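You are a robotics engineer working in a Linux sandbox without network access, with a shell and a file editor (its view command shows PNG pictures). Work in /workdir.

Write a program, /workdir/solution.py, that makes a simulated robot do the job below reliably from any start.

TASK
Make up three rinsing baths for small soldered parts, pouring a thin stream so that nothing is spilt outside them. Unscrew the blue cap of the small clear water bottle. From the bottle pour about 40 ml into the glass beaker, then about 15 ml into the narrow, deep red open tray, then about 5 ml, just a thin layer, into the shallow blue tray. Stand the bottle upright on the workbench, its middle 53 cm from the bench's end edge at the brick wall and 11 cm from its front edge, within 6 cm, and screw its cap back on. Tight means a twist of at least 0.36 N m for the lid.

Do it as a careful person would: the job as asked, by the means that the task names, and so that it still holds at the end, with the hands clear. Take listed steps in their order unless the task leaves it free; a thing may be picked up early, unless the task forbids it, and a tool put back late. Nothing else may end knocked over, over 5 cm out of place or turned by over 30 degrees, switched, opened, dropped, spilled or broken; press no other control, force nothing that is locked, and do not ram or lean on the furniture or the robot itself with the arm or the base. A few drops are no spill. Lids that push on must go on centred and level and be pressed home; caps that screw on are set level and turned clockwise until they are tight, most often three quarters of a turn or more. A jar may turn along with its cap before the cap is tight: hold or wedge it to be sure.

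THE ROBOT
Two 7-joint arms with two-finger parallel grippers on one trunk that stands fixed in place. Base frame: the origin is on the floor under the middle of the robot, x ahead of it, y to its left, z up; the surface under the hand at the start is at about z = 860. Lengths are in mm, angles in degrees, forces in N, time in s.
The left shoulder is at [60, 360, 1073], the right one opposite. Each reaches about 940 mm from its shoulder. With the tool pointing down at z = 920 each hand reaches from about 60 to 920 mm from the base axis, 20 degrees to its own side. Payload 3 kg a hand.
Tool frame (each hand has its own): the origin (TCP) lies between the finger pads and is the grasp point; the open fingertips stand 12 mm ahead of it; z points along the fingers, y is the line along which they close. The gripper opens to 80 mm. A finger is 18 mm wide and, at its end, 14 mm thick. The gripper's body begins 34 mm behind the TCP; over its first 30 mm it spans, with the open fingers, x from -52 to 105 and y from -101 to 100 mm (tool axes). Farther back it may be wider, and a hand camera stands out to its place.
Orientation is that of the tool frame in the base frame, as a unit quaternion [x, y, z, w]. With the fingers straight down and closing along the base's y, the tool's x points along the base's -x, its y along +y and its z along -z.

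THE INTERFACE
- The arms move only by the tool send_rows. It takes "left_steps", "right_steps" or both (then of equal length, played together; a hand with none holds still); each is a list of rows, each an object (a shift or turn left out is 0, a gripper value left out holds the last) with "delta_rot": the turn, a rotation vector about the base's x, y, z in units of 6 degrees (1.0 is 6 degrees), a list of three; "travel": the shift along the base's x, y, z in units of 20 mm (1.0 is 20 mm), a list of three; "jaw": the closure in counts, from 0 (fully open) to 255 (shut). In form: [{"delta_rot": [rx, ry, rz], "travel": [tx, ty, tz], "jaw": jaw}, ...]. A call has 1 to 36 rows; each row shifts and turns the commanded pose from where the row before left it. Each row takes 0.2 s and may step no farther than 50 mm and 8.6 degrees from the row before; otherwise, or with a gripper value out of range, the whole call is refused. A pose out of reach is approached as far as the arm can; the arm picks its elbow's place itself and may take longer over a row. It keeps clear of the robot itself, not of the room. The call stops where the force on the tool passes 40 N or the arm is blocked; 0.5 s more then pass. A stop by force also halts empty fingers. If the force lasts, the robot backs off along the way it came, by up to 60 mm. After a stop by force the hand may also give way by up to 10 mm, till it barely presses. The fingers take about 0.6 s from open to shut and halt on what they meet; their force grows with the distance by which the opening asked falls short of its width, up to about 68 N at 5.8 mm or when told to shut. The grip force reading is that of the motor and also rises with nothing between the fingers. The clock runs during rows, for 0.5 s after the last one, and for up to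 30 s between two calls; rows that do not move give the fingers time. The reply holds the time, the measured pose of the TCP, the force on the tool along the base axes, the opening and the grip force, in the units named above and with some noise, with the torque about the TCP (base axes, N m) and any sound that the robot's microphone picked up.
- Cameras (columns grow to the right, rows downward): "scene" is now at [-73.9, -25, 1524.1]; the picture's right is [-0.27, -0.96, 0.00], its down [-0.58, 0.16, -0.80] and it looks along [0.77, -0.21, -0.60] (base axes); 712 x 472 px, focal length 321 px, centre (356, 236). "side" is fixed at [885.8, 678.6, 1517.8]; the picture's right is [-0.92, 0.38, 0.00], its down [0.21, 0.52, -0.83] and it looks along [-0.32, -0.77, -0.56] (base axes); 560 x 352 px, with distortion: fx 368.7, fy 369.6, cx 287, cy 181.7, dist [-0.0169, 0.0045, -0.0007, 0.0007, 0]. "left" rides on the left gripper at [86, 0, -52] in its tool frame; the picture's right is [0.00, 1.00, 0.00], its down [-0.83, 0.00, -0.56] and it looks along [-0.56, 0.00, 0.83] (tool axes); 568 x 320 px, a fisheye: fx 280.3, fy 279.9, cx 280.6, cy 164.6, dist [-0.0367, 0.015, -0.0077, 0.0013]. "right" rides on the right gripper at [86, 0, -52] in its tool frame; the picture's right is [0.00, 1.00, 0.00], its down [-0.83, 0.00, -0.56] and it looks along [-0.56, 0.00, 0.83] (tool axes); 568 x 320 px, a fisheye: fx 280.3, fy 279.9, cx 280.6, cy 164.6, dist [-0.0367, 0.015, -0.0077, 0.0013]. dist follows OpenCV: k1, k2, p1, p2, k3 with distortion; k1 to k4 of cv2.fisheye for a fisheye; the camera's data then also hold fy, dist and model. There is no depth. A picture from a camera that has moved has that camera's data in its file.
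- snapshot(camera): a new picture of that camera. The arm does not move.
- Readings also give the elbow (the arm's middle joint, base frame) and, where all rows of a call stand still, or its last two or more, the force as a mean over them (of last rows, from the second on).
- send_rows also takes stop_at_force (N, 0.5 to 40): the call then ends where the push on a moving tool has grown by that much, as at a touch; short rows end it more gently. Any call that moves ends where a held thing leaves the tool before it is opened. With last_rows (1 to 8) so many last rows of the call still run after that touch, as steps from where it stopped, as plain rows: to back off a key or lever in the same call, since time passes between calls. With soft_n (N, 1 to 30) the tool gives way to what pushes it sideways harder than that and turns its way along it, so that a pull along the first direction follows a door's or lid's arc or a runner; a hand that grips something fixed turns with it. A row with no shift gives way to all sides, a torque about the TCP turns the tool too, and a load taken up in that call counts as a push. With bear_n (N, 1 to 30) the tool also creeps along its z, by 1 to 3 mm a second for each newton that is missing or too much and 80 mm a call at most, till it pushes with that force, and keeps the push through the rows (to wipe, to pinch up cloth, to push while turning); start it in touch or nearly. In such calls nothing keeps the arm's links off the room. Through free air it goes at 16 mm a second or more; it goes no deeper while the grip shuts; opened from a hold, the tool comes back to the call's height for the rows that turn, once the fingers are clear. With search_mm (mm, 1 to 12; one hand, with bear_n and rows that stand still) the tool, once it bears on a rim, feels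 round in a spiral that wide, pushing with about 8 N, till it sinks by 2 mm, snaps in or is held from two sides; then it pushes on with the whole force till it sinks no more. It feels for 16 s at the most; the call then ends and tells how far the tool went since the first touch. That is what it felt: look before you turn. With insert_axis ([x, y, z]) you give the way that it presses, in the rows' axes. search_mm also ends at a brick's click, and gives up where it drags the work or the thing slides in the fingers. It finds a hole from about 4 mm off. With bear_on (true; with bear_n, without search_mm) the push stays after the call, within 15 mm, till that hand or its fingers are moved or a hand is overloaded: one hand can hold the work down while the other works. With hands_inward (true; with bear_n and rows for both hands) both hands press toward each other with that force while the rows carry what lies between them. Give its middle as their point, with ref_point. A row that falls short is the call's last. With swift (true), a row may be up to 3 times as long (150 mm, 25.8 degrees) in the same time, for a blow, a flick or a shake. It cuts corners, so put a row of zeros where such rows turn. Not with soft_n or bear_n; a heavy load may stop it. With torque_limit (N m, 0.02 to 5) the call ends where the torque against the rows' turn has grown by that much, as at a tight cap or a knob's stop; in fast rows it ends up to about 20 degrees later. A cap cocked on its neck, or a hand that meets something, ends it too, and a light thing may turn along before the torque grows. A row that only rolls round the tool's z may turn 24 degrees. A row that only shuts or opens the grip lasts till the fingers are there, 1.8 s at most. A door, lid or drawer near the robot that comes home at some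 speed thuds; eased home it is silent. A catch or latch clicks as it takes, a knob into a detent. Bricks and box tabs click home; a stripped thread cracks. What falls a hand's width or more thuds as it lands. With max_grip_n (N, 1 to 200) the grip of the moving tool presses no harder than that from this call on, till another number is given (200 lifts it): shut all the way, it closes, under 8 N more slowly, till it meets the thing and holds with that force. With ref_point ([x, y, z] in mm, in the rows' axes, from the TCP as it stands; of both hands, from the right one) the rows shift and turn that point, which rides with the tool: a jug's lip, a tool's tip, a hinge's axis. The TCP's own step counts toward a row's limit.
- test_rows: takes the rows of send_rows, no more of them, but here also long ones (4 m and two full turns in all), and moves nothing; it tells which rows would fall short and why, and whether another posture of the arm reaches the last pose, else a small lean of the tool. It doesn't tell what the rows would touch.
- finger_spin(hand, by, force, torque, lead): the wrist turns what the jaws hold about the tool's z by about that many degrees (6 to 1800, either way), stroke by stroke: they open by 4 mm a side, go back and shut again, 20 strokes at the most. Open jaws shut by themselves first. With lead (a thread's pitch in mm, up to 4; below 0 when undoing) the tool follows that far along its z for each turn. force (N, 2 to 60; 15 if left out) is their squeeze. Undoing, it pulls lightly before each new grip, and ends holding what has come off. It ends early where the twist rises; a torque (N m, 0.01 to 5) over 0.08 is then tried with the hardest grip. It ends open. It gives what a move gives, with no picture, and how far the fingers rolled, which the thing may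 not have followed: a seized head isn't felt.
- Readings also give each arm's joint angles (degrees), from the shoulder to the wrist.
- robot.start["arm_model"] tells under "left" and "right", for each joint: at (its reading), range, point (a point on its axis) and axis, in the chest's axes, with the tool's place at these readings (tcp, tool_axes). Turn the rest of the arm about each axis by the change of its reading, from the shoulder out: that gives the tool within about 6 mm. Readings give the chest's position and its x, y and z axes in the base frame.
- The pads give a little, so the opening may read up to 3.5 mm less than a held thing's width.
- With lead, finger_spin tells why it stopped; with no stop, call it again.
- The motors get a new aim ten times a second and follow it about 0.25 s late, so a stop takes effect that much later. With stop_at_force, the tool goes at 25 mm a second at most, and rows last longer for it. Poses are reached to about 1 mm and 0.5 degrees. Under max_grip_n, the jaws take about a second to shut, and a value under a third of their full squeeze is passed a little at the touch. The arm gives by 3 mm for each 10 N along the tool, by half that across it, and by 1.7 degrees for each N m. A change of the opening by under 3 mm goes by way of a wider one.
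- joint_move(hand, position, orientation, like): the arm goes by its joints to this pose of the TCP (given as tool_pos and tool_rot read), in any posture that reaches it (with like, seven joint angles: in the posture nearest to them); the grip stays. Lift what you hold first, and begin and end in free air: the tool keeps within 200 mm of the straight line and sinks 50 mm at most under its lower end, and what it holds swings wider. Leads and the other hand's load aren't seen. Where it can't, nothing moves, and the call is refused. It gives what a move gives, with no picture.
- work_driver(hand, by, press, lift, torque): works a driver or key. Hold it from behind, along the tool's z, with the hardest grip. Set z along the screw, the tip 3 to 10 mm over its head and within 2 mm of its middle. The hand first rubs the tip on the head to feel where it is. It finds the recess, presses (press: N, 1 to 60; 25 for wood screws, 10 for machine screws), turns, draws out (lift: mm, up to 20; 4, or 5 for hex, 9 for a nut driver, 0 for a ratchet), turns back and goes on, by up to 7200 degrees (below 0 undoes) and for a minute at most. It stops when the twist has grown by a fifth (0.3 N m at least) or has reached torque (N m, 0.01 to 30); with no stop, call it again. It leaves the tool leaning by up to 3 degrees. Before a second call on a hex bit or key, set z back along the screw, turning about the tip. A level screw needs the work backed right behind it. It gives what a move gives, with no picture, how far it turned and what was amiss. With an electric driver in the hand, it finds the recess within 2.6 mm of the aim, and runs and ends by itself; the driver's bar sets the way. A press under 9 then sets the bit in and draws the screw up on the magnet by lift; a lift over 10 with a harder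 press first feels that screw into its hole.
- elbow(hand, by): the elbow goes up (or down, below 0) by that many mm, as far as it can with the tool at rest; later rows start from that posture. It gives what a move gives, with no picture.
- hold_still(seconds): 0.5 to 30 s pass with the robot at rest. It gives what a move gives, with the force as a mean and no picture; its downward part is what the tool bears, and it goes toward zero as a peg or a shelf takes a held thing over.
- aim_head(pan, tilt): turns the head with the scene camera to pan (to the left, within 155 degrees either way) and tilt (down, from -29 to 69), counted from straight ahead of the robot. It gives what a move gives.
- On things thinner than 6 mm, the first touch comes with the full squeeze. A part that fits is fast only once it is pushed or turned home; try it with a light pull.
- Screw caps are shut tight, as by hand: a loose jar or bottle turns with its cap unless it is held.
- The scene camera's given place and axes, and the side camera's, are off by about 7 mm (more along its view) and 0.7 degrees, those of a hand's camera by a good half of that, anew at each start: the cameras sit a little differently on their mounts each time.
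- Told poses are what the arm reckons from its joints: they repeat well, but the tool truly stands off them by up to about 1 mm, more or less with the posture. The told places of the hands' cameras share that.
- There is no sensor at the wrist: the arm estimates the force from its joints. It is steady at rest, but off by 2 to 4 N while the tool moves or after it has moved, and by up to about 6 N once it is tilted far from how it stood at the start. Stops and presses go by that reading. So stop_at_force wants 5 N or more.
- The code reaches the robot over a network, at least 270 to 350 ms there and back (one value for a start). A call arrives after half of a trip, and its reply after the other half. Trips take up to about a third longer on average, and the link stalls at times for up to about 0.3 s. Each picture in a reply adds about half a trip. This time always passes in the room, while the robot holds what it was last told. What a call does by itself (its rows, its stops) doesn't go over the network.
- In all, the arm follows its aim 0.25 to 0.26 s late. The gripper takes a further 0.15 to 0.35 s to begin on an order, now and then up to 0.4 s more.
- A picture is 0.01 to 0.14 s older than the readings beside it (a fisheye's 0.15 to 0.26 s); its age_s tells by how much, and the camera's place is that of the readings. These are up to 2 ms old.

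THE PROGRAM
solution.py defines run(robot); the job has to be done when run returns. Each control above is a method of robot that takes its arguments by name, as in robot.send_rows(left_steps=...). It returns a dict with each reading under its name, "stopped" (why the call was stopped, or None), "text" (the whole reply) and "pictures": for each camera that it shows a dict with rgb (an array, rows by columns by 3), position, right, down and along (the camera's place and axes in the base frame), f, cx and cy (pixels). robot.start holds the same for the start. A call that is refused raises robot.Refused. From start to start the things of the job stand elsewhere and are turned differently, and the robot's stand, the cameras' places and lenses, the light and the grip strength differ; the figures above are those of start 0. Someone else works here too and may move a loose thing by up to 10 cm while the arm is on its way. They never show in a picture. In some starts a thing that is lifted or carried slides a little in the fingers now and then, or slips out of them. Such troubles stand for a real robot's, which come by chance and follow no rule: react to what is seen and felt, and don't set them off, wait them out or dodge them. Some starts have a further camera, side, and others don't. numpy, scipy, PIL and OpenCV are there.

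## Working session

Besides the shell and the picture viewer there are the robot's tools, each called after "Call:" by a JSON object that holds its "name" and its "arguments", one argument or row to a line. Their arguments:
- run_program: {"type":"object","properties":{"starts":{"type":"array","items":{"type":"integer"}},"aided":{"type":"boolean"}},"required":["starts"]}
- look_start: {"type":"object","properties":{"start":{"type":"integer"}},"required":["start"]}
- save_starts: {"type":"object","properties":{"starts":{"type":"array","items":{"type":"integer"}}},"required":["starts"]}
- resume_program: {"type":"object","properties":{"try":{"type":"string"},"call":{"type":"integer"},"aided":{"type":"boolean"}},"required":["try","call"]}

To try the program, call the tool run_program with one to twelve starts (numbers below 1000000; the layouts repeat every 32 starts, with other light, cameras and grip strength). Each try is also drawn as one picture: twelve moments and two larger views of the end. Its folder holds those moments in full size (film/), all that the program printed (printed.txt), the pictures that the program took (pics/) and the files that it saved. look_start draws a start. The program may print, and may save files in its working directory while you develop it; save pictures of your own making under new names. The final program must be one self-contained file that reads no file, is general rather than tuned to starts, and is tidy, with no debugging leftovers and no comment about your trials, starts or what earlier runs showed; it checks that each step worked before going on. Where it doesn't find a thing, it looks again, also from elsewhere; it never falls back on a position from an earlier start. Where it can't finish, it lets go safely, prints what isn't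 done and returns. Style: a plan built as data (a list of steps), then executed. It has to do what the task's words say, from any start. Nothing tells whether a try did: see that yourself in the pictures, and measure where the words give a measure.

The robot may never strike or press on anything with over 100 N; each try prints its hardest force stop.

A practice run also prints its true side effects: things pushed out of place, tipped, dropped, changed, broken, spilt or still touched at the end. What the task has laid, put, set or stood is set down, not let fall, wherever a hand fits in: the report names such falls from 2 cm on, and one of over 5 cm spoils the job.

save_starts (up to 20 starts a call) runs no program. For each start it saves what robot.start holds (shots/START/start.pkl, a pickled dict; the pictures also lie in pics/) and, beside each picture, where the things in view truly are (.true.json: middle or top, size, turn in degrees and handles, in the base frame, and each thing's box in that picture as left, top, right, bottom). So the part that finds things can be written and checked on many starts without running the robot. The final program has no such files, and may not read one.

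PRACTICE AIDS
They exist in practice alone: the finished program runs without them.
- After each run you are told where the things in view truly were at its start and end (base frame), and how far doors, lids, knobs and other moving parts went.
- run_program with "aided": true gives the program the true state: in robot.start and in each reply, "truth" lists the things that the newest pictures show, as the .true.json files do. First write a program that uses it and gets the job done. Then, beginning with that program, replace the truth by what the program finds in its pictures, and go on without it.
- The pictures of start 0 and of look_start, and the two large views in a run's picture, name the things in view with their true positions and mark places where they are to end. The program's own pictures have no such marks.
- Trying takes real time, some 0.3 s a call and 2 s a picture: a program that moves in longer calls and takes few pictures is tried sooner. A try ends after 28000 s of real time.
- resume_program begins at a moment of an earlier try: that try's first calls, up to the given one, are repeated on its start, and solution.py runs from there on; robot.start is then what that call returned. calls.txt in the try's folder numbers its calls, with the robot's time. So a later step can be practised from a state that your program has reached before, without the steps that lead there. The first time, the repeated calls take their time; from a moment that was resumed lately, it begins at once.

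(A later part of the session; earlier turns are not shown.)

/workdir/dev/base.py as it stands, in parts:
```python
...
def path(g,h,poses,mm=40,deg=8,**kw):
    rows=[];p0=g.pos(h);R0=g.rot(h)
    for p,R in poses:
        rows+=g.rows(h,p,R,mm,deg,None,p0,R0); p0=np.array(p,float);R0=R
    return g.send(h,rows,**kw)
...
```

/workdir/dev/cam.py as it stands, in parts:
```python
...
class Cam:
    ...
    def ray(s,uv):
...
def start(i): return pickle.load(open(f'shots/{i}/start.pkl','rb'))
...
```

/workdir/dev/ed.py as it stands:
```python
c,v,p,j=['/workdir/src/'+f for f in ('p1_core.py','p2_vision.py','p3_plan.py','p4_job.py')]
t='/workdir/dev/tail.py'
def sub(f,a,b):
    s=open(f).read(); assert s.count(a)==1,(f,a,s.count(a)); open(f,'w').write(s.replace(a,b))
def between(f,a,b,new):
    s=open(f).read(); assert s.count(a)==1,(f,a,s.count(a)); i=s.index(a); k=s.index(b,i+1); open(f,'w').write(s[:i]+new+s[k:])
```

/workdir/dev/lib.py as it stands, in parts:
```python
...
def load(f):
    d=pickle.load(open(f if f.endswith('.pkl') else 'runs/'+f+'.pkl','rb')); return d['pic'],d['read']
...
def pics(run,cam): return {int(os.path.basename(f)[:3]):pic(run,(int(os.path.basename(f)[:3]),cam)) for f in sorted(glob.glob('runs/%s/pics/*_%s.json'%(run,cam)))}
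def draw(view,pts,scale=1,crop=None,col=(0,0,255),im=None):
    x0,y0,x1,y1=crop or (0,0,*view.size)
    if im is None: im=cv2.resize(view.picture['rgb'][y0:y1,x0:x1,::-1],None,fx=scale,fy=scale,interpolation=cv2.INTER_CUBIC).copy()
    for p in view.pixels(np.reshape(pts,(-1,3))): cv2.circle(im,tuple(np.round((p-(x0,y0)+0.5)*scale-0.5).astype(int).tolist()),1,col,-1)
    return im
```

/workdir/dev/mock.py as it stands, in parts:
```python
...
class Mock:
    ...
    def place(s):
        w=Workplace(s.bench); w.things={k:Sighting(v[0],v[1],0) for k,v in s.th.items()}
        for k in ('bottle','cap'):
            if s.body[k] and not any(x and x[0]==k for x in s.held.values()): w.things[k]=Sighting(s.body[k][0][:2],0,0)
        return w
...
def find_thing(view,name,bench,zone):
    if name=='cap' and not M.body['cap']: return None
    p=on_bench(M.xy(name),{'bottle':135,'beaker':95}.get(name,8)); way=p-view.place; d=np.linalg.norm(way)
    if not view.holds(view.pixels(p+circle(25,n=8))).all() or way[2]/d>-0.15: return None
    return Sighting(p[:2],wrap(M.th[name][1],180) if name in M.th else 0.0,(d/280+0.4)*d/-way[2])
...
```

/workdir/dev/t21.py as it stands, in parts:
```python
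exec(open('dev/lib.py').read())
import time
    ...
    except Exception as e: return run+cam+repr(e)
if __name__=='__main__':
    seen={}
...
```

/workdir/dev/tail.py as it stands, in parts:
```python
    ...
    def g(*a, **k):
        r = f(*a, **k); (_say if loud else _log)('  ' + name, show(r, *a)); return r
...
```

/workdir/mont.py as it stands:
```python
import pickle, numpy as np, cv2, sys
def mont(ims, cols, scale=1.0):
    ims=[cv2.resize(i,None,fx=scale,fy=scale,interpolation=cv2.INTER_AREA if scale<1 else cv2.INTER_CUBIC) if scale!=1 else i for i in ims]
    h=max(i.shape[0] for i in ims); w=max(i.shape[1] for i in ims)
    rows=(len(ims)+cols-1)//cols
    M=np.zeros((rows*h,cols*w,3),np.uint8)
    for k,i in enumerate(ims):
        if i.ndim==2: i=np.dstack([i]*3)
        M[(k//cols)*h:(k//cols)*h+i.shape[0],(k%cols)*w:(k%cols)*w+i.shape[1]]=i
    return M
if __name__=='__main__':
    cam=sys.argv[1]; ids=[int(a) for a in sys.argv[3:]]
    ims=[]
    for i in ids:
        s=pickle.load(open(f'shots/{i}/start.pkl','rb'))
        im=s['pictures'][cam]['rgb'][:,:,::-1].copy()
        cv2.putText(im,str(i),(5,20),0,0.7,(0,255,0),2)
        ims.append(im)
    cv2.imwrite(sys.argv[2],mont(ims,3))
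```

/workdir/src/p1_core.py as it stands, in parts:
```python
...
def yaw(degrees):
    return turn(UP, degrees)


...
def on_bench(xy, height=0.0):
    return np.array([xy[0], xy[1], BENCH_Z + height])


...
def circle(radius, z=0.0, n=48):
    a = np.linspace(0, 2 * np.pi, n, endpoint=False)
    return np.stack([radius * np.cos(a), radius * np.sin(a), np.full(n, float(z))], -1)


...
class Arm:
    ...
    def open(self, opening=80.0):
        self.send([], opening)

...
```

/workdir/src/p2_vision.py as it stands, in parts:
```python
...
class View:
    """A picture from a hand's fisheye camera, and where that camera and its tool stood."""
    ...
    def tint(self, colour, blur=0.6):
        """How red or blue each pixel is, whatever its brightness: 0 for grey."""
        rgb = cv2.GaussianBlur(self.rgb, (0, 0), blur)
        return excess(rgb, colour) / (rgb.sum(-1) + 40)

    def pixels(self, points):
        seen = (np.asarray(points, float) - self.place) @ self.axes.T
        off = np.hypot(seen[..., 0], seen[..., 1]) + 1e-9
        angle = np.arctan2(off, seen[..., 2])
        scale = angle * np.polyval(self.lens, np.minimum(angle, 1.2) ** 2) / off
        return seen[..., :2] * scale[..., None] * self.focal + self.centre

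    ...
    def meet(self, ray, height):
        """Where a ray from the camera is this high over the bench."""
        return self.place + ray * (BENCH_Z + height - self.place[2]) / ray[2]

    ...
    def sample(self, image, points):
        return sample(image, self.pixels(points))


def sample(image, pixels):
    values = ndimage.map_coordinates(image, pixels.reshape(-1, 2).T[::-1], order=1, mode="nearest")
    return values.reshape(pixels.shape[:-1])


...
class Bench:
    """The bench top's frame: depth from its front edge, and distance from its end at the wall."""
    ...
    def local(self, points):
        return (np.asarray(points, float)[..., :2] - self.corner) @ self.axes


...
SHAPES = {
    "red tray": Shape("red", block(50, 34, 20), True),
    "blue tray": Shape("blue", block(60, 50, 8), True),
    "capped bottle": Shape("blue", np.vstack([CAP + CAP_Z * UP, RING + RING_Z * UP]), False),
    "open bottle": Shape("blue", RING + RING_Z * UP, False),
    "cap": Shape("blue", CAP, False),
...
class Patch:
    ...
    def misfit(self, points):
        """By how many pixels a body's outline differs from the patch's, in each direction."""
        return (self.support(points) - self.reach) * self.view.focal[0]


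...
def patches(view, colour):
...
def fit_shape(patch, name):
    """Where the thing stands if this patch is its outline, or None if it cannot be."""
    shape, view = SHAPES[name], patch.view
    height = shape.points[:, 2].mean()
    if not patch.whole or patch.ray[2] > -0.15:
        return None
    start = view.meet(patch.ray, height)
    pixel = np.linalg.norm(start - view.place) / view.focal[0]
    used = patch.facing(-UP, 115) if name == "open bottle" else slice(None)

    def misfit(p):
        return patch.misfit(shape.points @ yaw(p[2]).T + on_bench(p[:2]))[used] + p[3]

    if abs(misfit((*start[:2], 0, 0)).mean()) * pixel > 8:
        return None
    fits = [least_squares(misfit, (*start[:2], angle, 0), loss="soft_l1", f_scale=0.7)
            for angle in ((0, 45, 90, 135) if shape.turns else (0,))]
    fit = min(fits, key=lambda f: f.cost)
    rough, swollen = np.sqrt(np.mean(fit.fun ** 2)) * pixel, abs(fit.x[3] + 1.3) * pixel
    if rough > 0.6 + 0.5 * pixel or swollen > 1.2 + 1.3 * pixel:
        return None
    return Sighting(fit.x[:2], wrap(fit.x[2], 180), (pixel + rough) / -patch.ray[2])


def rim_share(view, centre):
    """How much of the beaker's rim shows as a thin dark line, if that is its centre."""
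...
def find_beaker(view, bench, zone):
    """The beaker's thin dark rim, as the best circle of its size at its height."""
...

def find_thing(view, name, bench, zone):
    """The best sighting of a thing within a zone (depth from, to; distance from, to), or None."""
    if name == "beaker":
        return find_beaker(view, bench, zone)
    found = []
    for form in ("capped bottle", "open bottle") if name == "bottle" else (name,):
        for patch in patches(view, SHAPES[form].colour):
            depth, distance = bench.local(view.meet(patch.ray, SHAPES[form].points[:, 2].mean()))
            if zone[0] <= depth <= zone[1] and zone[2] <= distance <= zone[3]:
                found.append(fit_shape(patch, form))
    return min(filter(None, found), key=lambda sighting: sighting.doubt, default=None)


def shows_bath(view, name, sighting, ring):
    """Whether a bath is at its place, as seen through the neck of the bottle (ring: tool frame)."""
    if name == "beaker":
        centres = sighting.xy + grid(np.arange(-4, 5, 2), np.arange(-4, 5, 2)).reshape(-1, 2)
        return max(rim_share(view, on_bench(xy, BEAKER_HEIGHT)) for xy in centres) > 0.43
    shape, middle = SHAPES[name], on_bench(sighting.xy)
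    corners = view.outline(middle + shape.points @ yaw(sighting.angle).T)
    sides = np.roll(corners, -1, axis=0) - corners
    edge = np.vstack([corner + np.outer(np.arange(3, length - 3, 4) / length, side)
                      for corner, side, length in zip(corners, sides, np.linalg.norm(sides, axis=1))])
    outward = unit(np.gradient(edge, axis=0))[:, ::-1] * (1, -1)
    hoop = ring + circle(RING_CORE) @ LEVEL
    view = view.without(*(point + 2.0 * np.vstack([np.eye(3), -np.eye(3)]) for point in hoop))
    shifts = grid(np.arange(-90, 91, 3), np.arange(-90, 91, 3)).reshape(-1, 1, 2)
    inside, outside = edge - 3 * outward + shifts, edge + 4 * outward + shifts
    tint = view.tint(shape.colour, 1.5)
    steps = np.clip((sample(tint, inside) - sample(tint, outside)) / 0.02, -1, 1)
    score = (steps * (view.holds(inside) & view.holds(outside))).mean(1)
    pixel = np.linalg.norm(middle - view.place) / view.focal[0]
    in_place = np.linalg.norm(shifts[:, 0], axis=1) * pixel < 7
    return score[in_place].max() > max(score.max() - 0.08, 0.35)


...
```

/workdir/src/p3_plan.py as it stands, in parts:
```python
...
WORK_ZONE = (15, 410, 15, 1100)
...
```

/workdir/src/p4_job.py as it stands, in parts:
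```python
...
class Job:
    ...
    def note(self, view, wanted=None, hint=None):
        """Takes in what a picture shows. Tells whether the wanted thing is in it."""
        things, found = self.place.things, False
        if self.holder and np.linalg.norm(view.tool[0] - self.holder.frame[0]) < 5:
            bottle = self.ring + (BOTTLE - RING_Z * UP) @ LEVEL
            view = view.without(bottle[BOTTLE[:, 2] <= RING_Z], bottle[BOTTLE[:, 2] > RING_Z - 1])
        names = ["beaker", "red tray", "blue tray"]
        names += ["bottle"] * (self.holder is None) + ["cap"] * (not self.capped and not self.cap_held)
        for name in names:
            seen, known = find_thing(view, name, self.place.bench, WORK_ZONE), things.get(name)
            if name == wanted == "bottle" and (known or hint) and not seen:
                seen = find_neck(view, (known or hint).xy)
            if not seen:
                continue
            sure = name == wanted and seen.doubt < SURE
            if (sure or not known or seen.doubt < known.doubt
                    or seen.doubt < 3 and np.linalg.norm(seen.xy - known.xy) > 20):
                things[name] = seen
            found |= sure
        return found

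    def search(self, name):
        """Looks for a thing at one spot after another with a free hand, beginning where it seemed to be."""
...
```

```bash
cd /workdir && grep -E "find_mount|find_ring|find_level|STEP|regrip|gauge|max_grip|stop_at|pour " runs/035_start53/log.txt | cut -c1-130 | sed -n 1,125p
```

```text
   0    0.0 STEP 0 find the bench and the things on it
   4    5.9   find_mount [-3.5, 3.1, 6.9, -0.3]
   9   16.4   find_mount [-0.9, 0.1, 2.2, -0.5]
  13   25.7 STEP 1 take hold of the bottle
  19   38.2   find_ring ([675.7, -223.3, 990.5], [67.35, -0.55, 5.47])
  22   44.3 r 1 {'max_grip_n': 50.0} [675.4, -222.8, 922.6] F [-0.5, 0.4, -0.9] M [0.05, 0.28, 0.1] w 54.2 37.5 J [28.0, 37.0, 4.0
  23   44.3   find_ring None
  23   44.3   find_ring ([674.9, -223.8, 990.8], [67.41, 0.34, -0.1])
  26   50.5   find_ring ([695.1, 36.5, 1139.5], [64.41, -0.55, 0.01])
  28   55.2 r 9 {'stop_at_force': 6.0} [695.7, 36.2, 930.7] F [-0.7, 1.0, -0.3] M [0.37, 0.57, 0.11] w 54.0 42.2 J [31.0, 39.0, 9.
  29   55.2   find_ring ([695.8, 36.4, 990.6], [59.36, -0.54, 0.4])
  32   58.4   find_ring ([694.1, 35.1, 991.3], [60.09, 0.67, -1.41])
  39   68.7   find_ring ([694.3, 35.0, 990.9], [67.09, 0.0, 6.74])
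  42   74.1 r 1 {'max_grip_n': 50.0} [693.7, 35.6, 923.0] F [-1.8, -1.1, -0.8] M [0.41, 0.43, 0.23] w 54.0 40.6 J [32.0, 40.0, 8.0
  43   74.1   find_ring ([694.9, 35.0, 990.6], [67.02, 0.1, 1.38])
  43   74.1 STEP 2 unscrew the cap
  46   82.5 l 1 {'max_grip_n': 55.0} [695.2, 36.8, 1009.8] F [1.3, 2.9, 2.4] M [-0.12, 0.01, -0.02] w 28.5 50.7 J [23.0, 33.0, 6.0
  49   89.5 l 1 {'max_grip_n': 55.0} [695.3, 36.7, 1010.8] F [1.4, 2.6, 0.6] M [-0.08, -0.2, 0.03] w 28.2 51.0 J [22.0, 33.0, 6.0,
  52   96.4 l 1 {'max_grip_n': 55.0} [694.9, 36.8, 1011.7] F [1.4, -0.6, 1.2] M [0.27, -0.34, -0.12] w 28.5 51.1 J [23.0, 32.0, 5.
  55  103.7 l 1 {'max_grip_n': 55.0} [694.7, 36.7, 1011.8] F [1.8, 0.1, 0.2] M [-0.05, 0.08, -0.12] w 28.5 53.7 J [22.0, 33.0, 6.0
  57  108.2 l 6 {'stop_at_force': 8} [695.2, 34.7, 1022.3] F [1.3, -0.4, 0.8] M [0.06, 0.03, -0.26] w 28.5 52.9 J [32.0, 33.0, -7.
  58  110.0 STEP 3 lay the cap aside
  60  116.7 l 10 {'stop_at_force': 6.0} [654.8, 455.2, 873.4] F [-1.0, 0.1, 1.5] M [0.01, -0.13, -0.07] w 28.5 53.5 J [6.0, 26.0, 
  64  123.8   find_ring ([693.3, 35.1, 990.4], [66.36, 0.32, -0.75])
  66  127.4 r 1 {'max_grip_n': 50.0} [694.0, 35.8, 923.2] F [-1.4, -0.2, -0.3] M [0.34, 0.47, 0.17] w 53.8 40.9 J [32.0, 39.0, 8.0
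  67  127.4   find_ring ([697.2, 35.1, 990.7], [66.78, 0.45, 3.17])
  67  127.4 STEP 4 pour 40 ml into the beaker
  71  134.1   find_ring None
  71  134.1   find_ring ([559.5, -184.9, 1136.5], [60.85, 0.2, 4.06])
  73  137.5   find_ring ([699.7, 36.0, 1136.3], [60.81, 0.16, 4.11])
  75  142.6 r 9 {'stop_at_force': 6.0} [695.7, 36.8, 929.9] F [-2.0, 0.1, -2.1] M [0.29, 0.3, 0.09] w 53.5 40.9 J [33.0, 39.0, 8.0
  78  145.4   find_ring ([697.3, 36.0, 991.3], [61.17, 0.47, 2.12])
  85  155.8   find_ring ([698.1, 36.2, 990.7], [67.49, -0.43, 6.88])
  88  161.3 r 1 {'max_grip_n': 50.0} [697.9, 36.8, 923.0] F [-1.7, -0.1, -1.6] M [0.29, 0.34, 0.13] w 53.8 41.3 J [33.0, 40.0, 7.0
  89  161.3   find_ring ([698.4, 36.1, 990.5], [67.03, 0.27, 0.64])
  89  161.3   regrip ()
  93  167.8   find_ring None
  93  167.8   find_ring ([556.1, -184.3, 1135.2], [60.23, 0.21, 0.99])
  95  171.3   find_ring ([696.2, 35.9, 1135.3], [60.33, 0.17, 0.84])
  97  176.1 r 9 {'stop_at_force': 6.0} [695.4, 37.0, 935.1] F [-0.7, -0.2, -0.4] M [0.4, 0.33, 0.07] w 53.8 40.9 J [33.0, 38.0, 7.
 100  178.7   find_ring ([695.2, 36.3, 991.3], [56.02, 0.23, -0.04])
 107  188.8   find_ring ([696.1, 36.2, 990.6], [67.61, -0.05, 7.12])
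 110  194.2 r 1 {'max_grip_n': 50.0} [695.8, 36.7, 923.6] F [-2.4, -0.2, -1.1] M [0.24, 0.21, 0.04] w 53.8 40.6 J [34.0, 40.0, 6.0
 111  194.2   find_ring ([696.1, 36.2, 990.4], [66.25, 0.17, 0.2])
 111  194.2   regrip ()
 115  200.7   find_ring ([555.1, -184.5, 1142.0], [66.3, 0.17, 0.11])
 115  200.7   find_level (np.float64(71.83), np.float64(154.6))
 115  200.7   gauge 154.6 shift [0.01, -0.0, -0.1]
 120  210.0   find_ring ([797.7, -344.4, 1038.2], [66.19, 0.18, 0.28])
 123  224.6   pour 154.6-24.3 ready 0.0/3.5
 126  229.3   find_ring ([555.8, -184.6, 1142.5], [66.22, 0.16, 0.21])
 126  229.3   find_level (np.float64(61.86), np.float64(132.6))
 126  229.3   gauge 132.6 shift [-0.02, -0.01, 0.02]
 131  238.5   find_ring ([795.5, -348.8, 1048.2], [66.08, 0.17, 0.41])
 134  251.9   pour 132.6-16.6 ready -2.4/1.6
 137  256.6   find_ring ([556.3, -185.1, 1140.7], [66.09, 0.15, 0.35])
 137  256.6   find_level (np.float64(54.77), np.float64(117.0))
 137  256.6   gauge 117.0 shift [-0.08, -0.02, 0.2]
 142  265.7   find_ring ([794.9, -348.6, 1053.1], [65.98, 0.18, 0.52])
 145  276.4   pour 117.0-2.4 ready -3.2/1.3
 149  283.2   find_ring ([556.0, -185.3, 1141.4], [66.06, 0.14, 0.33])
 149  283.2   find_level (np.float64(54.02), np.float64(115.3))
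 149  283.2   gauge 115.3 shift [-0.11, -0.03, 0.2]
 149  283.2 STEP 5 pour 15 ml into the red tray
 151  287.6   find_ring ([695.5, 35.4, 1142.4], [66.04, 0.14, 0.36])
 153  293.4 r 9 {'stop_at_force': 6.0} [695.5, 36.4, 924.2] F [-1.8, -1.6, -2.0] M [0.18, 0.31, 0.15] w 53.5 40.2 J [36.0, 39.0, 4
 156  296.5   find_ring ([694.2, 35.9, 991.3], [66.89, -0.13, -1.38])
 165  318.4   find_ring ([697.9, 36.2, 991.0], [69.01, -1.72, 8.4])
 168  324.8 l 1 {'max_grip_n': 50.0} [696.8, 36.6, 923.3] F [1.7, 4.2, -2.6] M [-0.47, -0.19, -0.69] w 54.0 40.6 J [20.0, 36.0, 16
 169  324.8   find_ring ([698.5, 35.9, 990.9], [68.17, -0.07, 0.41])
 173  330.9   find_ring ([636.8, 176.4, 1142.8], [68.13, -0.26, 1.52])
 175  333.6   find_ring ([697.8, 35.3, 1143.3], [68.12, -0.29, 1.53])
 177  338.4 l 9 {'stop_at_force': 6.0} [695.2, 35.8, 923.4] F [2.5, 4.9, -1.8] M [-0.42, -0.21, -0.82] w 53.5 38.5 J [20.0, 36.0, 
 180  341.3   find_ring ([693.7, 34.8, 991.3], [68.43, -0.23, -2.51])
 187  351.7   find_ring ([694.0, 34.8, 991.1], [68.71, -0.09, 9.06])
 190  356.7 l 1 {'max_grip_n': 50.0} [693.6, 35.1, 923.2] F [0.0, 5.3, -3.3] M [-0.45, -0.24, -0.77] w 54.0 45.3 J [21.0, 36.0, 16
 191  356.7   find_ring ([694.6, 33.8, 990.7], [68.07, 0.26, -0.23])
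 191  356.7   regrip ()
 195  362.9   find_ring ([636.2, 176.0, 1142.5], [68.0, -0.46, 0.2])
 195  362.9   find_level (np.float64(51.5), np.float64(109.8))
 195  362.9   gauge 115.3 shift [0.13, -0.72, 0.42]
 202  375.7   find_ring ([689.4, 266.6, 969.5], [67.86, -0.39, 0.47])
 205  388.4   pour 115.3-10.8 ready 0.0/3.5
 208  393.0   find_ring ([635.6, 176.3, 1142.8], [68.03, -0.37, 0.14])
 208  393.0   find_level (np.float64(45.81), np.float64(97.2))
 208  393.0   gauge 102.7 shift [0.13, -0.64, 0.35]
 215  405.9   find_ring ([689.3, 265.1, 973.7], [67.89, -0.32, 0.48])
 218  416.8   pour 102.7-2.4 ready 2.6/1.6
 221  421.4   find_ring ([635.7, 174.8, 1143.1], [68.02, -0.33, 0.25])
 221  421.4   find_level (np.float64(45.02), np.float64(95.5))
 221  421.4   gauge 101.0 shift [0.16, -0.59, 0.46]
 221  421.4 STEP 6 pour 5 ml into the blue tray
 228  435.1   find_ring ([805.1, -47.3, 971.0], [67.64, -0.07, 1.15])
 231  447.8   pour 101.0-4.1 ready 1.4/1.5
 234  452.4   find_ring ([635.2, 174.1, 1143.0], [68.06, -0.25, 0.23])
 234  452.4   find_level (np.float64(43.21), np.float64(91.5))
 234  452.4   gauge 97.0 shift [0.19, -0.51, 0.42]
 241  465.9   find_ring ([806.9, -46.3, 969.6], [67.57, -0.03, 2.36])
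 245  475.1   find_ring ([698.1, 36.5, 1142.2], [67.84, -0.19, 1.7])
 247  480.2 l 9 {'stop_at_force': 6.0} [695.1, 37.4, 923.5] F [1.2, 4.2, -3.6] M [-0.27, -0.29, -0.62] w 53.5 42.1 J [51.0, 36.0, 
 250  483.0   find_ring ([696.7, 36.5, 991.3], [68.12, -0.53, 0.94])
 257  493.5   find_ring ([697.3, 36.5, 991.0], [68.16, -1.28, 9.24])
 260  498.9 l 1 {'max_grip_n': 50.0} [697.0, 36.9, 923.1] F [0.7, 4.9, -3.7] M [-0.37, -0.24, -0.75] w 53.5 40.5 J [51.0, 37.0, -1
 261  498.9   find_ring ([697.8, 35.6, 991.2], [68.47, 0.18, -0.08])
 261  498.9   regrip ()
 266  506.7   find_ring ([635.9, 175.3, 1142.7], [68.29, -0.12, 0.19])
 266  506.7   find_level (np.float64(43.73), np.float64(92.6))
 266  506.7   gauge 97.0 shift [-0.04, -0.3, 0.33]
 273  520.1   find_ring ([806.1, -46.4, 971.5], [68.07, 0.11, 0.71])
 276  531.6   pour 97.0-0.5 ready 0.0/3.5
 279  536.2   find_ring ([635.9, 174.7, 1143.8], [68.32, -0.09, 0.15])
 279  536.2   find_level (np.float64(43.88), np.float64(92.9))
 279  536.2   gauge 97.3 shift [-0.04, -0.27, 0.28]
 286  549.7   find_ring ([806.2, -46.1, 972.7], [68.05, 0.14, 0.8])
 289  561.6   pour 97.3-1.1 ready -4.2/2.3
 293  567.9   find_ring ([635.6, 175.0, 1143.3], [68.31, -0.07, 0.19])
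 293  567.9   find_level (np.float64(43.81), np.float64(92.8))
 293  567.9   gauge 97.2 shift [-0.02, -0.24, 0.32]
 300  581.4   find_ring ([805.7, -46.1, 973.8], [68.01, 0.14, 0.95])
 303  593.3   pour 97.2-1.1 ready -7.0/1.8
 306  597.8   find_ring ([636.1, 174.4, 1143.5], [68.29, -0.08, 0.33])
 306  597.8   find_level (np.float64(43.45), np.float64(92.0))
 306  597.8   gauge 96.4 shift [0.01, -0.26, 0.45]
 306  597.8 STEP 7 stand the bottle at its place
 308  600.9   find_ring ([696.3, 35.2, 1143.1], [68.22, -0.22, 0.47])
```

```bash
cd /workdir && ls runs/035_start65/pics | grep png | head -14 && cat > dev/t22.py <<'EOF'
exec(open('dev/lib.py').read())
P=pics('035_start65','right'); ks=sorted(P)
bench=Bench((640.5,-487.6),0.03); m=np.array([-1.3,-2.5,-2.6,-0.3])
ims=[]
for k in ks[3:5]:
    v=View(P[k],m); im=None
    for pa in patches(v,'blue'):
        for form in ('capped bottle','open bottle','blue tray'):
            s=fit_shape(pa,form)
            if s: print(k,form,np.round(s.xy,1),round(s.doubt,2),v.pixels(v.place+pa.ray).round()); im=draw(v,SHAPES[form].points@yaw(s.angle).T+on_bench(s.xy),2,im=im)
    ims.append(im)
cv2.imwrite('v/a.png',np.vstack(ims))
EOF
python3 dev/t22.py
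```

```text
000_left.png
000_right.png
000_scene.png
000_side.png
002_left.png
005_left.png
009_right.png
012_right.png
015_right.png
017_right.png
020_right.png
022_right.png
025_right.png
027_right.png
15 capped bottle [753.5  -7.8] 1.44 [280. 230.]
17 capped bottle [752.4  -8.7] 2.61 [285. 100.]
17 open bottle [661.5  36.5] 1.37 [143. 240.]
```

View /workdir/v/a.png

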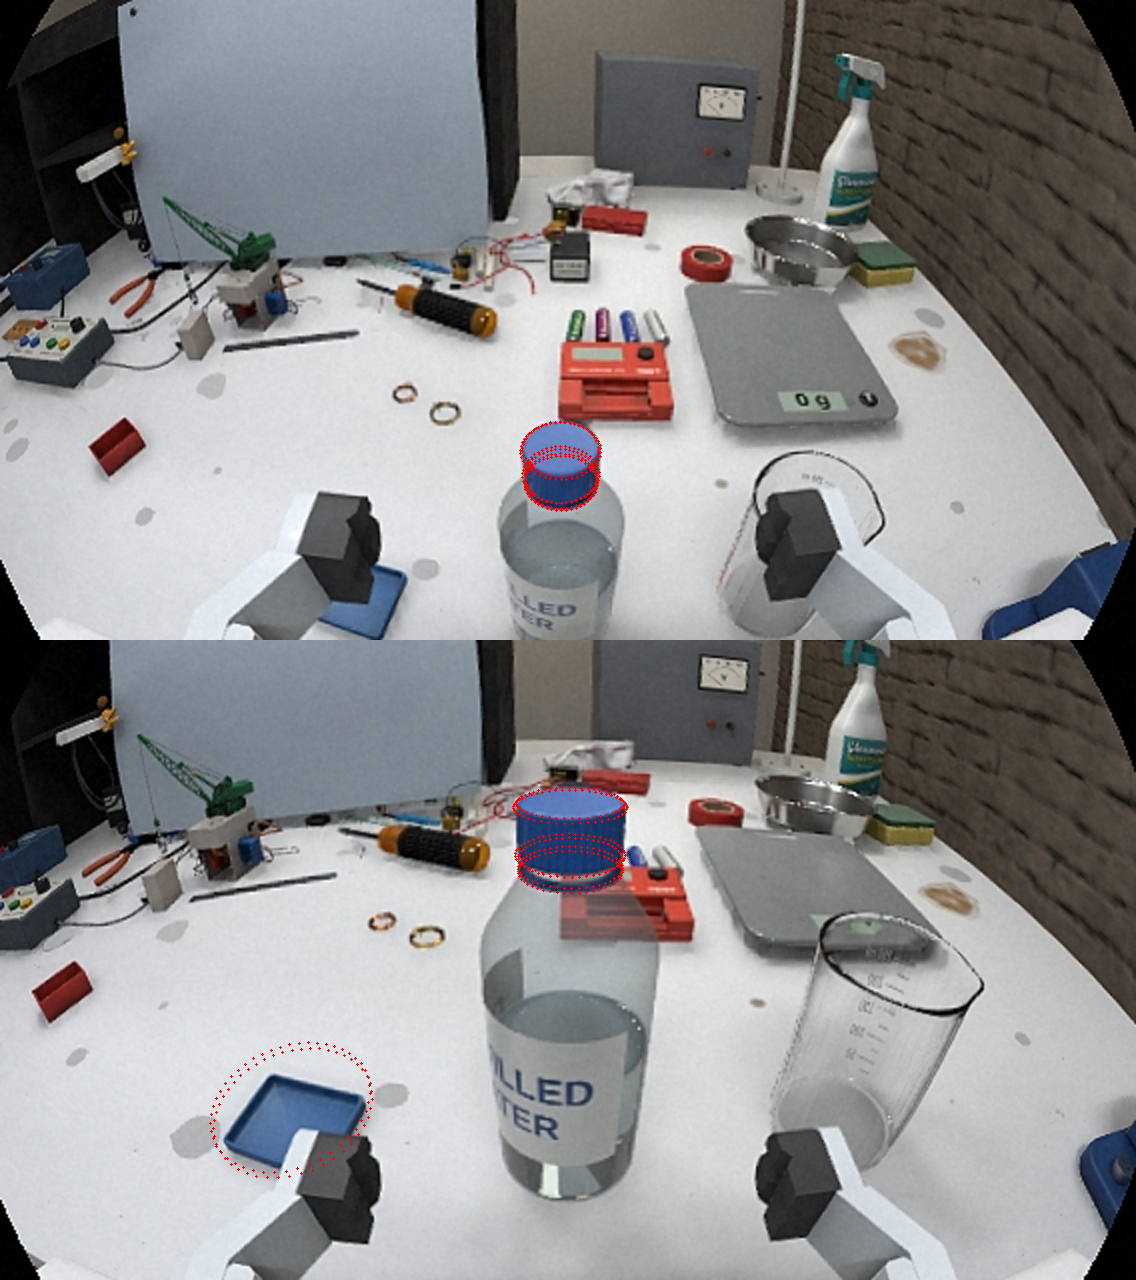

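```bash
cd /workdir && ls runs/035_start65 && cat > dev/false.py <<'EOF'
import sys,glob,re,os,pickle,json,numpy as np
sys.path.insert(0,'/workdir/dev')
from cam import truth
N={'beaker':'lab beaker','red tray':'small red tray','blue tray':'blue load tray'}
tot={}
for r in sorted(sum((glob.glob('runs/%s_*'%a) for a in sys.argv[1:]),[])):
    if not os.path.exists(r+'/log.txt'): continue
    L=open(r+'/log.txt').read().split('\n'); S=[]
    for l in L:
        m=re.match(r"\s*(\d+)\s+\S+\s+find_thing \('([a-z ]+)', \(\[(\S+), (\S+)\], \S+, (\S+)\)",l)
        if m: S.append((int(m[1]),m[2],np.array([float(m[3]),float(m[4])]),float(m[5])))
    grips=[(int(l.split()[0]),np.array(json.loads(re.search(r'\[[^\]]*\]',l[l.index('}'):])[0]))) for l in L if re.search(r"max_grip_n': 5\d|stop_at_force': 6",l)]
    for name in ('beaker','red tray','blue tray','bottle','cap'):
        s=[x for x in S if x[1]==name]; tot[name]=tot.get(name,0)+len(s)
        if not s: continue
        for n,_,xy,d in s:
            if name in N: e=np.linalg.norm(xy-np.median([x[2] for x in s if x[3]<5] or [xy],axis=0))
            else:
                c=[g[:2] for k,g in grips if (g[2]<900)==(name=='cap')]
                e=min([np.linalg.norm(xy-g) for g in c] or [0])
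            if e>14+1.5*d: print(r,n,name,xy,'doubt',d,'off %.0f'%e)
print(tot)
EOF
python3 dev/false.py 028 033 034 035 | grep -v "start65" 
```

```text
calls.txt
film
film.png
log.txt
pics
printed.txt
solution.py
state0.pkl
state1.pklTraceback (most recent call last):
  File "/workdir/dev/false.py", line 11, in <module>
    if m: S.append((int(m[1]),m[2],np.array([float(m[3]),float(m[4])]),float(m[5])))
                                                                       ~~~~~^^^^^^
ValueError: could not convert string to float: '7.0)'
```

```bash
cd /workdir && sed -i 's/\\S+, (\\S+)\\)",l)/\\S+, ([0-9.]+)\\)",l)/' dev/false.py && python3 dev/false.py 028 033 034 035 | grep -v "start65"
```

```text
runs/028_start33 335 bottle [862.9 195.8] doubt 6.7 off 206
runs/028_start33 337 bottle [908.6 202.7] doubt 5.2 off 242
runs/028_start33 339 bottle [929.9 203.4] doubt 4.9 off 258
runs/033_start35 11 bottle [ 670.7 -156.5] doubt 3.8 off 193
runs/034_start39 13 beaker [ 736.3 -344.9] doubt 1.5 off 17
runs/035_start53 9 blue tray [812.5 -44.6] doubt 4.7 off 22
{'beaker': 353, 'red tray': 542, 'blue tray': 444, 'bottle': 317, 'cap': 257}
```

```bash
cd /workdir && sed -n 1,60p runs/033_start35/log.txt | grep -E "bottle|max_grip" | cut -c1-140 | head -20; cat > dev/t23.py <<'EOF'
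exec(open('dev/lib.py').read())
from multiprocessing import Pool
import re
def one(run):
    out=[]
    st=pickle.load(open('runs/%s/state1.pkl'%run,'rb')); bench=Bench(*st['bench']); mounts={'left':st['arms'][0][3],'right':st['arms'][1][3]}
    known={k:np.array(s[0]) for k,s in st['things'].items()}
    for cam in ('left','right'):
        for k,p in pics(run,cam).items():
            v=View(p,mounts[cam]); tint=v.tint('blue')
            for pa in patches(v,'blue'):
                for form in ('capped bottle','open bottle','blue tray','cap'):
                    sh=SHAPES[form]
                    if pa.ray[2]>-0.15: continue
                    d,e=bench.local(v.meet(pa.ray,sh.points[:,2].mean()))
                    if not(WORK_ZONE[0]<=d<=WORK_ZONE[1] and WORK_ZONE[2]<=e<=WORK_ZONE[3]): continue
                    s=fit_shape(pa,form)
                    if s:
                        mid=on_bench(s.xy,sh.points[:,2].mean())
                        core=np.median(v.sample(tint,mid+np.vstack([circle(r,n=12) for r in (2,5)])))
                        out.append((run,cam,k,form,tuple(v.pixels(v.place+pa.ray).round()),s.xy,s.doubt,core,np.linalg.norm(s.xy-known['blue tray']),np.linalg.norm(v.tool[0][:2]-s.xy)))
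    return out
if __name__=='__main__':
    runs=[r for r in sorted(os.listdir('runs')) if r[:3] in ('034','035')]
    with Pool(2) as p: R=sum(p.map(one,runs),[])
    pickle.dump(R,open('/tmp/fits.pkl','wb'))
EOF
time python3 dev/t23.py; python3 - <<'EOF'
import pickle,numpy as np,collections
R=pickle.load(open('/tmp/fits.pkl','rb'))
for form in ('capped bottle','open bottle','blue tray','cap'):
    c=np.array([r[7] for r in R if r[3]==form]); print(form,len(c),np.percentile(c,[0,2,10,50,90,98,100]).round(2))
for r in R:
    if r[3]=='open bottle' and r[7]>0.06 or r[3]!='open bottle' and r[7]<0.1 or r[3]=='blue tray' and r[8]>25: print(r[:4],r[5].round(),round(r[6],1),round(r[7],2),round(r[8]),round(r[9]))
G=collections.defaultdict(list)
for r in R: G[r[:3]+(r[4],)].append((r[3],round(r[6],1)))
print([(k[:3],g) for k,g in G.items() if len(g)>1])
EOF
```

```text
   9   15.7   find_thing ('bottle', ([695.0, 39.5], 4, 3.0))
   9   15.7   find_thing ('bottle', None)
   9   15.7   find_thing ('bottle', ([693.9, 37.8], 3, 2.6))
   9   15.7   find_thing ('bottle', ([690.0, 33.8], 2, 3.6))
   9   15.7   find_thing ('bottle', None)
   9   15.7   find_thing ('bottle', ([690.7, 33.7], 0, 2.8))
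  11   22.1   find_thing ('bottle', ([670.7, -156.5], 18, 3.8))
  11   22.1 bench [590.9, -492.0] 0.2 {'red tray': ([661.2, 302.4], -87, 2.1), 'blue tray': ([803.5, 58.8], 52, 3.6), 'bottle': ([693.9, 37.
  11   22.1 STEP 1 take hold of the bottle
  13   29.9   find_thing ('bottle', None)
capped bottle 165 [0.13 0.16 0.19 0.32 0.36 0.37 0.4 ]
open bottle 263 [-0.17 -0.05 -0.01  0.    0.2   0.32  0.34]
blue tray 395 [0.   0.11 0.14 0.18 0.23 0.25 0.27]
cap 212 [0.1  0.15 0.17 0.36 0.39 0.4  0.4 ]
('034_start39', 'left', 0, 'open bottle') [678. -80.] 4.3 0.3 148 306
('034_start41', 'left', 0, 'open bottle') [682.  46.] 3.9 0.27 101 259
('034_start42', 'right', 0, 'open bottle') [833.  85.] 9.1 0.08 106 523
('034_start42', 'right', 31, 'open bottle') [ 753. -132.] 0.6 0.12 132 1
('034_start42', 'right', 76, 'open bottle') [ 677. -127.] 3.3 0.2 180 228
('034_start42', 'right', 95, 'open bottle') [ 677. -127.] 3.3 0.2 180 227
('034_start42', 'right', 114, 'open bottle') [ 675. -137.] 3.4 0.2 189 240
('034_start43', 'left', 0, 'open bottle') [ 693. -130.] 5.0 0.32 247 370
('034_start43', 'left', 5, 'open bottle') [ 696. -133.] 6.6 0.33 248 363
('034_start43', 'left', 197, 'blue tray') [872.  43.] 2.6 0.03 2 195
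('034_start43', 'left', 232, 'blue tray') [867.  48.] 8.8 0.1 4 373
('034_start43', 'right', 69, 'open bottle') [712. -22.] 3.3 0.1 171 174
('034_start45', 'left', 0, 'open bottle') [682. -86.] 4.5 0.32 115 342
('034_start45', 'left', 213, 'blue tray') [ 797. -104.] 2.1 0.0 3 130
('034_start45', 'right', 0, 'open bottle') [681. -83.] 4.5 0.26 117 279
('034_start46', 'left', 0, 'open bottle') [ 668. -206.] 4.5 0.32 230 337
('034_start47', 'left', 0, 'open bottle') [723.  90.] 3.7 0.17 131 236
('034_start47', 'left', 0, 'open bottle') [767.  33.] 4.3 0.27 79 300
('034_start47', 'left', 186, 'open bottle') [715.  91.] 2.5 0.2 138 132
('034_start47', 'left', 201, 'open bottle') [716.  91.] 2.5 0.2 137 133
('034_start47', 'left', 214, 'open bottle') [715.  91.] 2.5 0.2 139 131
('034_start47', 'left', 231, 'open bottle') [715.  91.] 2.5 0.15 139 132
('035_start49', 'left', 0, 'open bottle') [ 686. -134.] 4.4 0.31 163 345
('035_start49', 'left', 5, 'open bottle') [ 687. -136.] 5.4 0.3 164 310
('035_start49', 'right', 23, 'open bottle') [ 682. -131.] 1.1 0.12 164 8
('035_start52', 'left', 0, 'open bottle') [642. -39.] 3.4 0.3 89 218
('035_start52', 'left', 208, 'blue tray') [734. -48.] 2.2 0.02 3 196
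('035_start53', 'left', 0, 'open bottle') [ 681. -226.] 5.3 0.32 239 427
('035_start53', 'right', 0, 'open bottle') [ 670. -224.] 3.2 0.23 244 141
('035_start54', 'left', 0, 'open bottle') [631. -71.] 3.9 0.3 227 290
('035_start54', 'left', 5, 'open bottle') [631. -73.] 5.4 0.32 228 297
('035_start56', 'left', 191, 'blue tray') [807.  -4.] 2.3 0.0 3 194
('035_start56', 'left', 205, 'blue tray') [807.  -4.] 2.2 0.0 3 192
('035_start56', 'right', 0, 'open bottle') [676.  -5.] 3.6 0.22 131 204
('035_start58', 'left', 0, 'open bottle') [ 661. -108.] 4.7 0.34 244 331
('035_start59', 'left', 0, 'open bottle') [801.  33.] 6.0 0.31 123 444
('035_start60', 'left', 0, 'open bottle') [665.  89.] 4.3 0.31 76 323
('035_start60', 'left', 2, 'open bottle') [654.  99.] 14.1 0.08 90 437
('035_start60', 'left', 105, 'cap') [739.  64.] 3.1 0.1 11 183
('035_start60', 'left', 183, 'cap') [736.  64.] 3.3 0.1 11 179
('035_start61', 'left', 0, 'open bottle') [ 712. -285.] 6.0 0.33 288 446
('035_start61', 'left', 200, 'blue tray') [862. -36.] 2.2 0.05 3 150
('035_start62', 'left', 0, 'open bottle') [700. -90.] 4.7 0.32 115 333
('035_start62', 'left', 5, 'open bottle') [702. -94.] 6.7 0.32 117 342
('035_start62', 'left', 170, 'blue tray') [755.  10.] 2.1 0.01 1 138
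('035_start62', 'right', 0, 'open bottle') [695. -93.] 4.0 0.25 120 273
('035_start62', 'right', 71, 'open bottle') [ 642. -104.] 3.1 0.2 161 182
('035_start62', 'right', 86, 'open bottle') [ 643. -103.] 3.1 0.2 160 183
('035_start62', 'right', 99, 'open bottle') [ 643. -103.] 3.1 0.2 160 183
('035_start62', 'right', 113, 'open bottle') [ 642. -103.] 3.1 0.2 161 182
('035_start62', 'right', 128, 'open bottle') [ 642. -103.] 3.1 0.16 160 183
('035_start65', 'left', 0, 'open bottle') [754.  -2.] 6.0 0.34 127 347
('035_start65', 'right', 0, 'open bottle') [754.  -6.] 3.7 0.25 131 211
('035_start65', 'right', 17, 'open bottle') [661.  36.] 1.4 0.19 129 46
('035_start65', 'right', 25, 'open bottle') [661.  36.] 1.4 0.19 129 46
('035_start65', 'right', 32, 'open bottle') [661.  36.] 1.4 0.19 129 46
('035_start65', 'right', 48, 'open bottle') [660.  35.] 1.4 0.19 131 47
('035_start65', 'right', 56, 'open bottle') [660.  36.] 1.4 0.19 130 47
('035_start65', 'right', 63, 'open bottle') [660.  35.] 1.4 0.19 130 46
('035_start65', 'right', 78, 'open bottle') [661.  34.] 1.3 0.19 131 47
('035_start65', 'right', 85, 'open bottle') [661.  36.] 1.4 0.19 130 46
('035_start65', 'right', 93, 'open bottle') [661.  36.] 1.4 0.19 130 46
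('035_start65', 'right', 106, 'open bottle') [660.  36.] 1.4 0.19 130 46
('035_start65', 'right', 113, 'open bottle') [661.  36.] 1.5 0.19 130 46
('035_start65', 'right', 120, 'open bottle') [660.  37.] 1.4 0.19 129 47
('035_start65', 'right', 133, 'open bottle') [661.  36.] 1.4 0.19 130 46
('035_start65', 'right', 140, 'open bottle') [662.  35.] 1.4 0.19 130 46
('035_start65', 'right', 146, 'open bottle') [661.  35.] 1.4 0.19 130 46
[(('034_start39', 'left', 0), [('capped bottle', np.float64(3.2)), ('open bottle', np.float64(4.3))]), (('034_start41', 'left', 0), [('capped bottle', np.float64(2.7)), ('open bottle', np.float64(3.9))]), (('034_start42', 'right', 0), [('capped bottle', np.float64(9.5)), ('open bottle', np.float64(9.1))]), (('034_start42', 'right', 76), [('open bottle', np.float64(3.3)), ('blue tray', np.float64(5.1))]), (('034_start42', 'right', 95), [('open bottle', np.float64(3.3)), ('blue tray', np.float64(5.2))]), (('034_start42', 'right', 114), [('open bottle', np.float64(3.4)), ('blue tray', np.float64(5.2))]), (('034_start43', 'left', 0), [('capped bottle', np.float64(3.6)), ('open bottle', np.float64(5.0))]), (('034_start43', 'left', 5), [('capped bottle', np.float64(4.4)), ('open bottle', np.float64(6.6))]), (('034_start45', 'left', 0), [('capped bottle', np.float64(3.5)), ('open bottle', np.float64(4.5))]), (('034_start45', 'right', 0), [('capped bottle', np.float64(3.5)), ('open bottle', np.float64(4.5))]), (('034_start46', 'left', 0), [('capped bottle', np.float64(3.2)), ('open bottle', np.float64(4.5))]), (('034_start47', 'left', 0), [('capped bottle', np.float64(3.8)), ('open bottle', np.float64(3.7))]), (('034_start47', 'left', 0), [('capped bottle', np.float64(3.5)), ('open bottle', np.float64(4.3))]), (('035_start49', 'left', 0), [('capped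 bottle', np.float64(3.4)), ('open bottle', np.float64(4.4))]), (('035_start49', 'left', 5), [('capped bottle', np.float64(3.8)), ('open bottle', np.float64(5.4))]), (('035_start52', 'left', 0), [('capped bottle', np.float64(2.5)), ('open bottle', np.float64(3.4))]), (('035_start53', 'left', 0), [('capped bottle', np.float64(4.0)), ('open bottle', np.float64(5.3))]), (('035_start53', 'right', 0), [('capped bottle', np.float64(2.1)), ('open bottle', np.float64(3.2))]), (('035_start54', 'left', 0), [('capped bottle', np.float64(2.9)), ('open bottle', np.float64(3.9))]), (('035_start54', 'left', 5), [('capped bottle', np.float64(3.6)), ('open bottle', np.float64(5.4))]), (('035_start56', 'right', 0), [('capped bottle', np.float64(2.6)), ('open bottle', np.float64(3.6))]), (('035_start58', 'left', 0), [('capped bottle', np.float64(3.4)), ('open bottle', np.float64(4.7))]), (('035_start59', 'left', 0), [('capped bottle', np.float64(5.2)), ('open bottle', np.float64(6.0))]), (('035_start60', 'left', 0), [('capped bottle', np.float64(3.2)), ('open bottle', np.float64(4.3))]), (('035_start61', 'left', 0), [('capped bottle', np.float64(4.2)), ('open bottle', np.float64(6.0))]), (('035_start62', 'left', 0), [('capped bottle', np.float64(3.3)), ('open bottle', np.float64(4.7))]), (('035_start62', 'left', 5), [('capped bottle', np.float64(5.5)), ('open bottle', np.float64(6.7))]), (('035_start62', 'right', 0), [('capped bottle', np.float64(3.0)), ('open bottle', np.float64(4.0))]), (('035_start62', 'right', 71), [('open bottle', np.float64(3.1)), ('blue tray', np.float64(4.2))]), (('035_start62', 'right', 86), [('open bottle', np.float64(3.1)), ('blue tray', np.float64(4.2))]), (('035_start62', 'right', 99), [('open bottle', np.float64(3.1)), ('blue tray', np.float64(4.2))]), (('035_start62',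 'right', 113), [('open bottle', np.float64(3.1)), ('blue tray', np.float64(4.2))]), (('035_start62', 'right', 128), [('open bottle', np.float64(3.1)), ('blue tray', np.float64(4.4))]), (('035_start65', 'left', 0), [('capped bottle', np.float64(3.7)), ('open bottle', np.float64(6.0))]), (('035_start65', 'right', 0), [('capped bottle', np.float64(2.5)), ('open bottle', np.float64(3.7))])]
real	1m4.631s
user	1m59.285s
sys	0m1.403s
```

```bash
cd /workdir && grep -n "find_thing" dev/mock.py && cat > /tmp/e.py <<'EOF'
exec(open('/workdir/dev/ed.py').read())
sub(v,'''    if abs(misfit((*start[:2], 0, 0)).mean()) * pixel > 8:
        return None
''','''    if abs(misfit((*start[:2], 0, 0)).mean()) * pixel > 8:
        return None
''')
sub(v,'''    if rough > 0.6 + 0.5 * pixel or swollen > 1.2 + 1.3 * pixel:
        return None
''','''    if rough > 0.6 + 0.5 * pixel or swollen > 1.2 + 1.3 * pixel:
        return None
    middle = on_bench(fit.x[:2], height) + circle(4.0)
    if name == "open bottle" and np.median(view.sample(view.tint(shape.colour), middle)) > 0.06:
        return None
''')
between(v,'def find_thing(view, name, bench, zone):','def shows_bath','''def find_thing(view, name, bench, zone, known=None):
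    """The best sighting of a thing within a zone (depth from, to; distance from, to), or None.

    One at the thing's known place goes before any other."""
    if name == "beaker":
        return find_beaker(view, bench, zone)
    found = []
    for form in ("capped bottle", "open bottle") if name == "bottle" else (name,):
        for patch in patches(view, SHAPES[form].colour):
            depth, distance = bench.local(view.meet(patch.ray, SHAPES[form].points[:, 2].mean()))
            if zone[0] <= depth <= zone[1] and zone[2] <= distance <= zone[3]:
                found.append(fit_shape(patch, form))
    found = list(filter(None, found))
    in_place = [sighting for sighting in found if known and np.linalg.norm(sighting.xy - known.xy) < 15]
    return min(in_place or found, key=lambda sighting: sighting.doubt, default=None)


''')
sub(j,'''            seen, known = find_thing(view, name, self.place.bench, WORK_ZONE), things.get(name)
''','''            known = things.get(name)
            seen = find_thing(view, name, self.place.bench, WORK_ZONE, known)
''')
sub(j,'or seen.doubt < 3 and np.linalg.norm(seen.xy - known.xy) > 20):','or seen.doubt < 3 and 20 < np.linalg.norm(seen.xy - known.xy) < 130):')
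EOF
python3 /tmp/e.py; sed -n '/^def find_thing/,/^def [a-z]/p' dev/mock.py | head -30; time python3 dev/t23.py; python3 - <<'EOF'
import pickle,numpy as np,collections
R=pickle.load(open('/tmp/fits.pkl','rb'))
for form in ('capped bottle','open bottle','blue tray','cap'):
    c=np.array([r[7] for r in R if r[3]==form]); print(form,len(c),np.percentile(c,[0,2,10,50,90,98,100]).round(2))
for r in R:
    if r[3]=='open bottle' and r[9]>120: print(r[0][4:],r[2],r[5].round(),round(r[6],1),end=' | ')
EOF
```

```text
129:def find_thing(view,name,bench,zone):
def find_thing(view,name,bench,zone):
    if name=='cap' and not M.body['cap']: return None
    p=on_bench(M.xy(name),{'bottle':135,'beaker':95}.get(name,8)); way=p-view.place; d=np.linalg.norm(way)
    if not view.holds(view.pixels(p+circle(25,n=8))).all() or way[2]/d>-0.15: return None
    return Sighting(p[:2],wrap(M.th[name][1],180) if name in M.th else 0.0,(d/280+0.4)*d/-way[2])
def find_ring(view,near,axis,spread,standing=False): return M.ring() if np.abs(M.ring()-near).max()<spread+1 else None
capped bottle 165 [0.13 0.16 0.19 0.32 0.36 0.37 0.4 ]
open bottle 205 [-0.17 -0.05 -0.02  0.    0.01  0.01  0.02]
blue tray 395 [0.   0.11 0.14 0.18 0.23 0.25 0.27]
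cap 212 [0.1  0.15 0.17 0.36 0.39 0.4  0.4 ]
real	1m4.700s
user	2m3.485s
sys	0m1.028s
```

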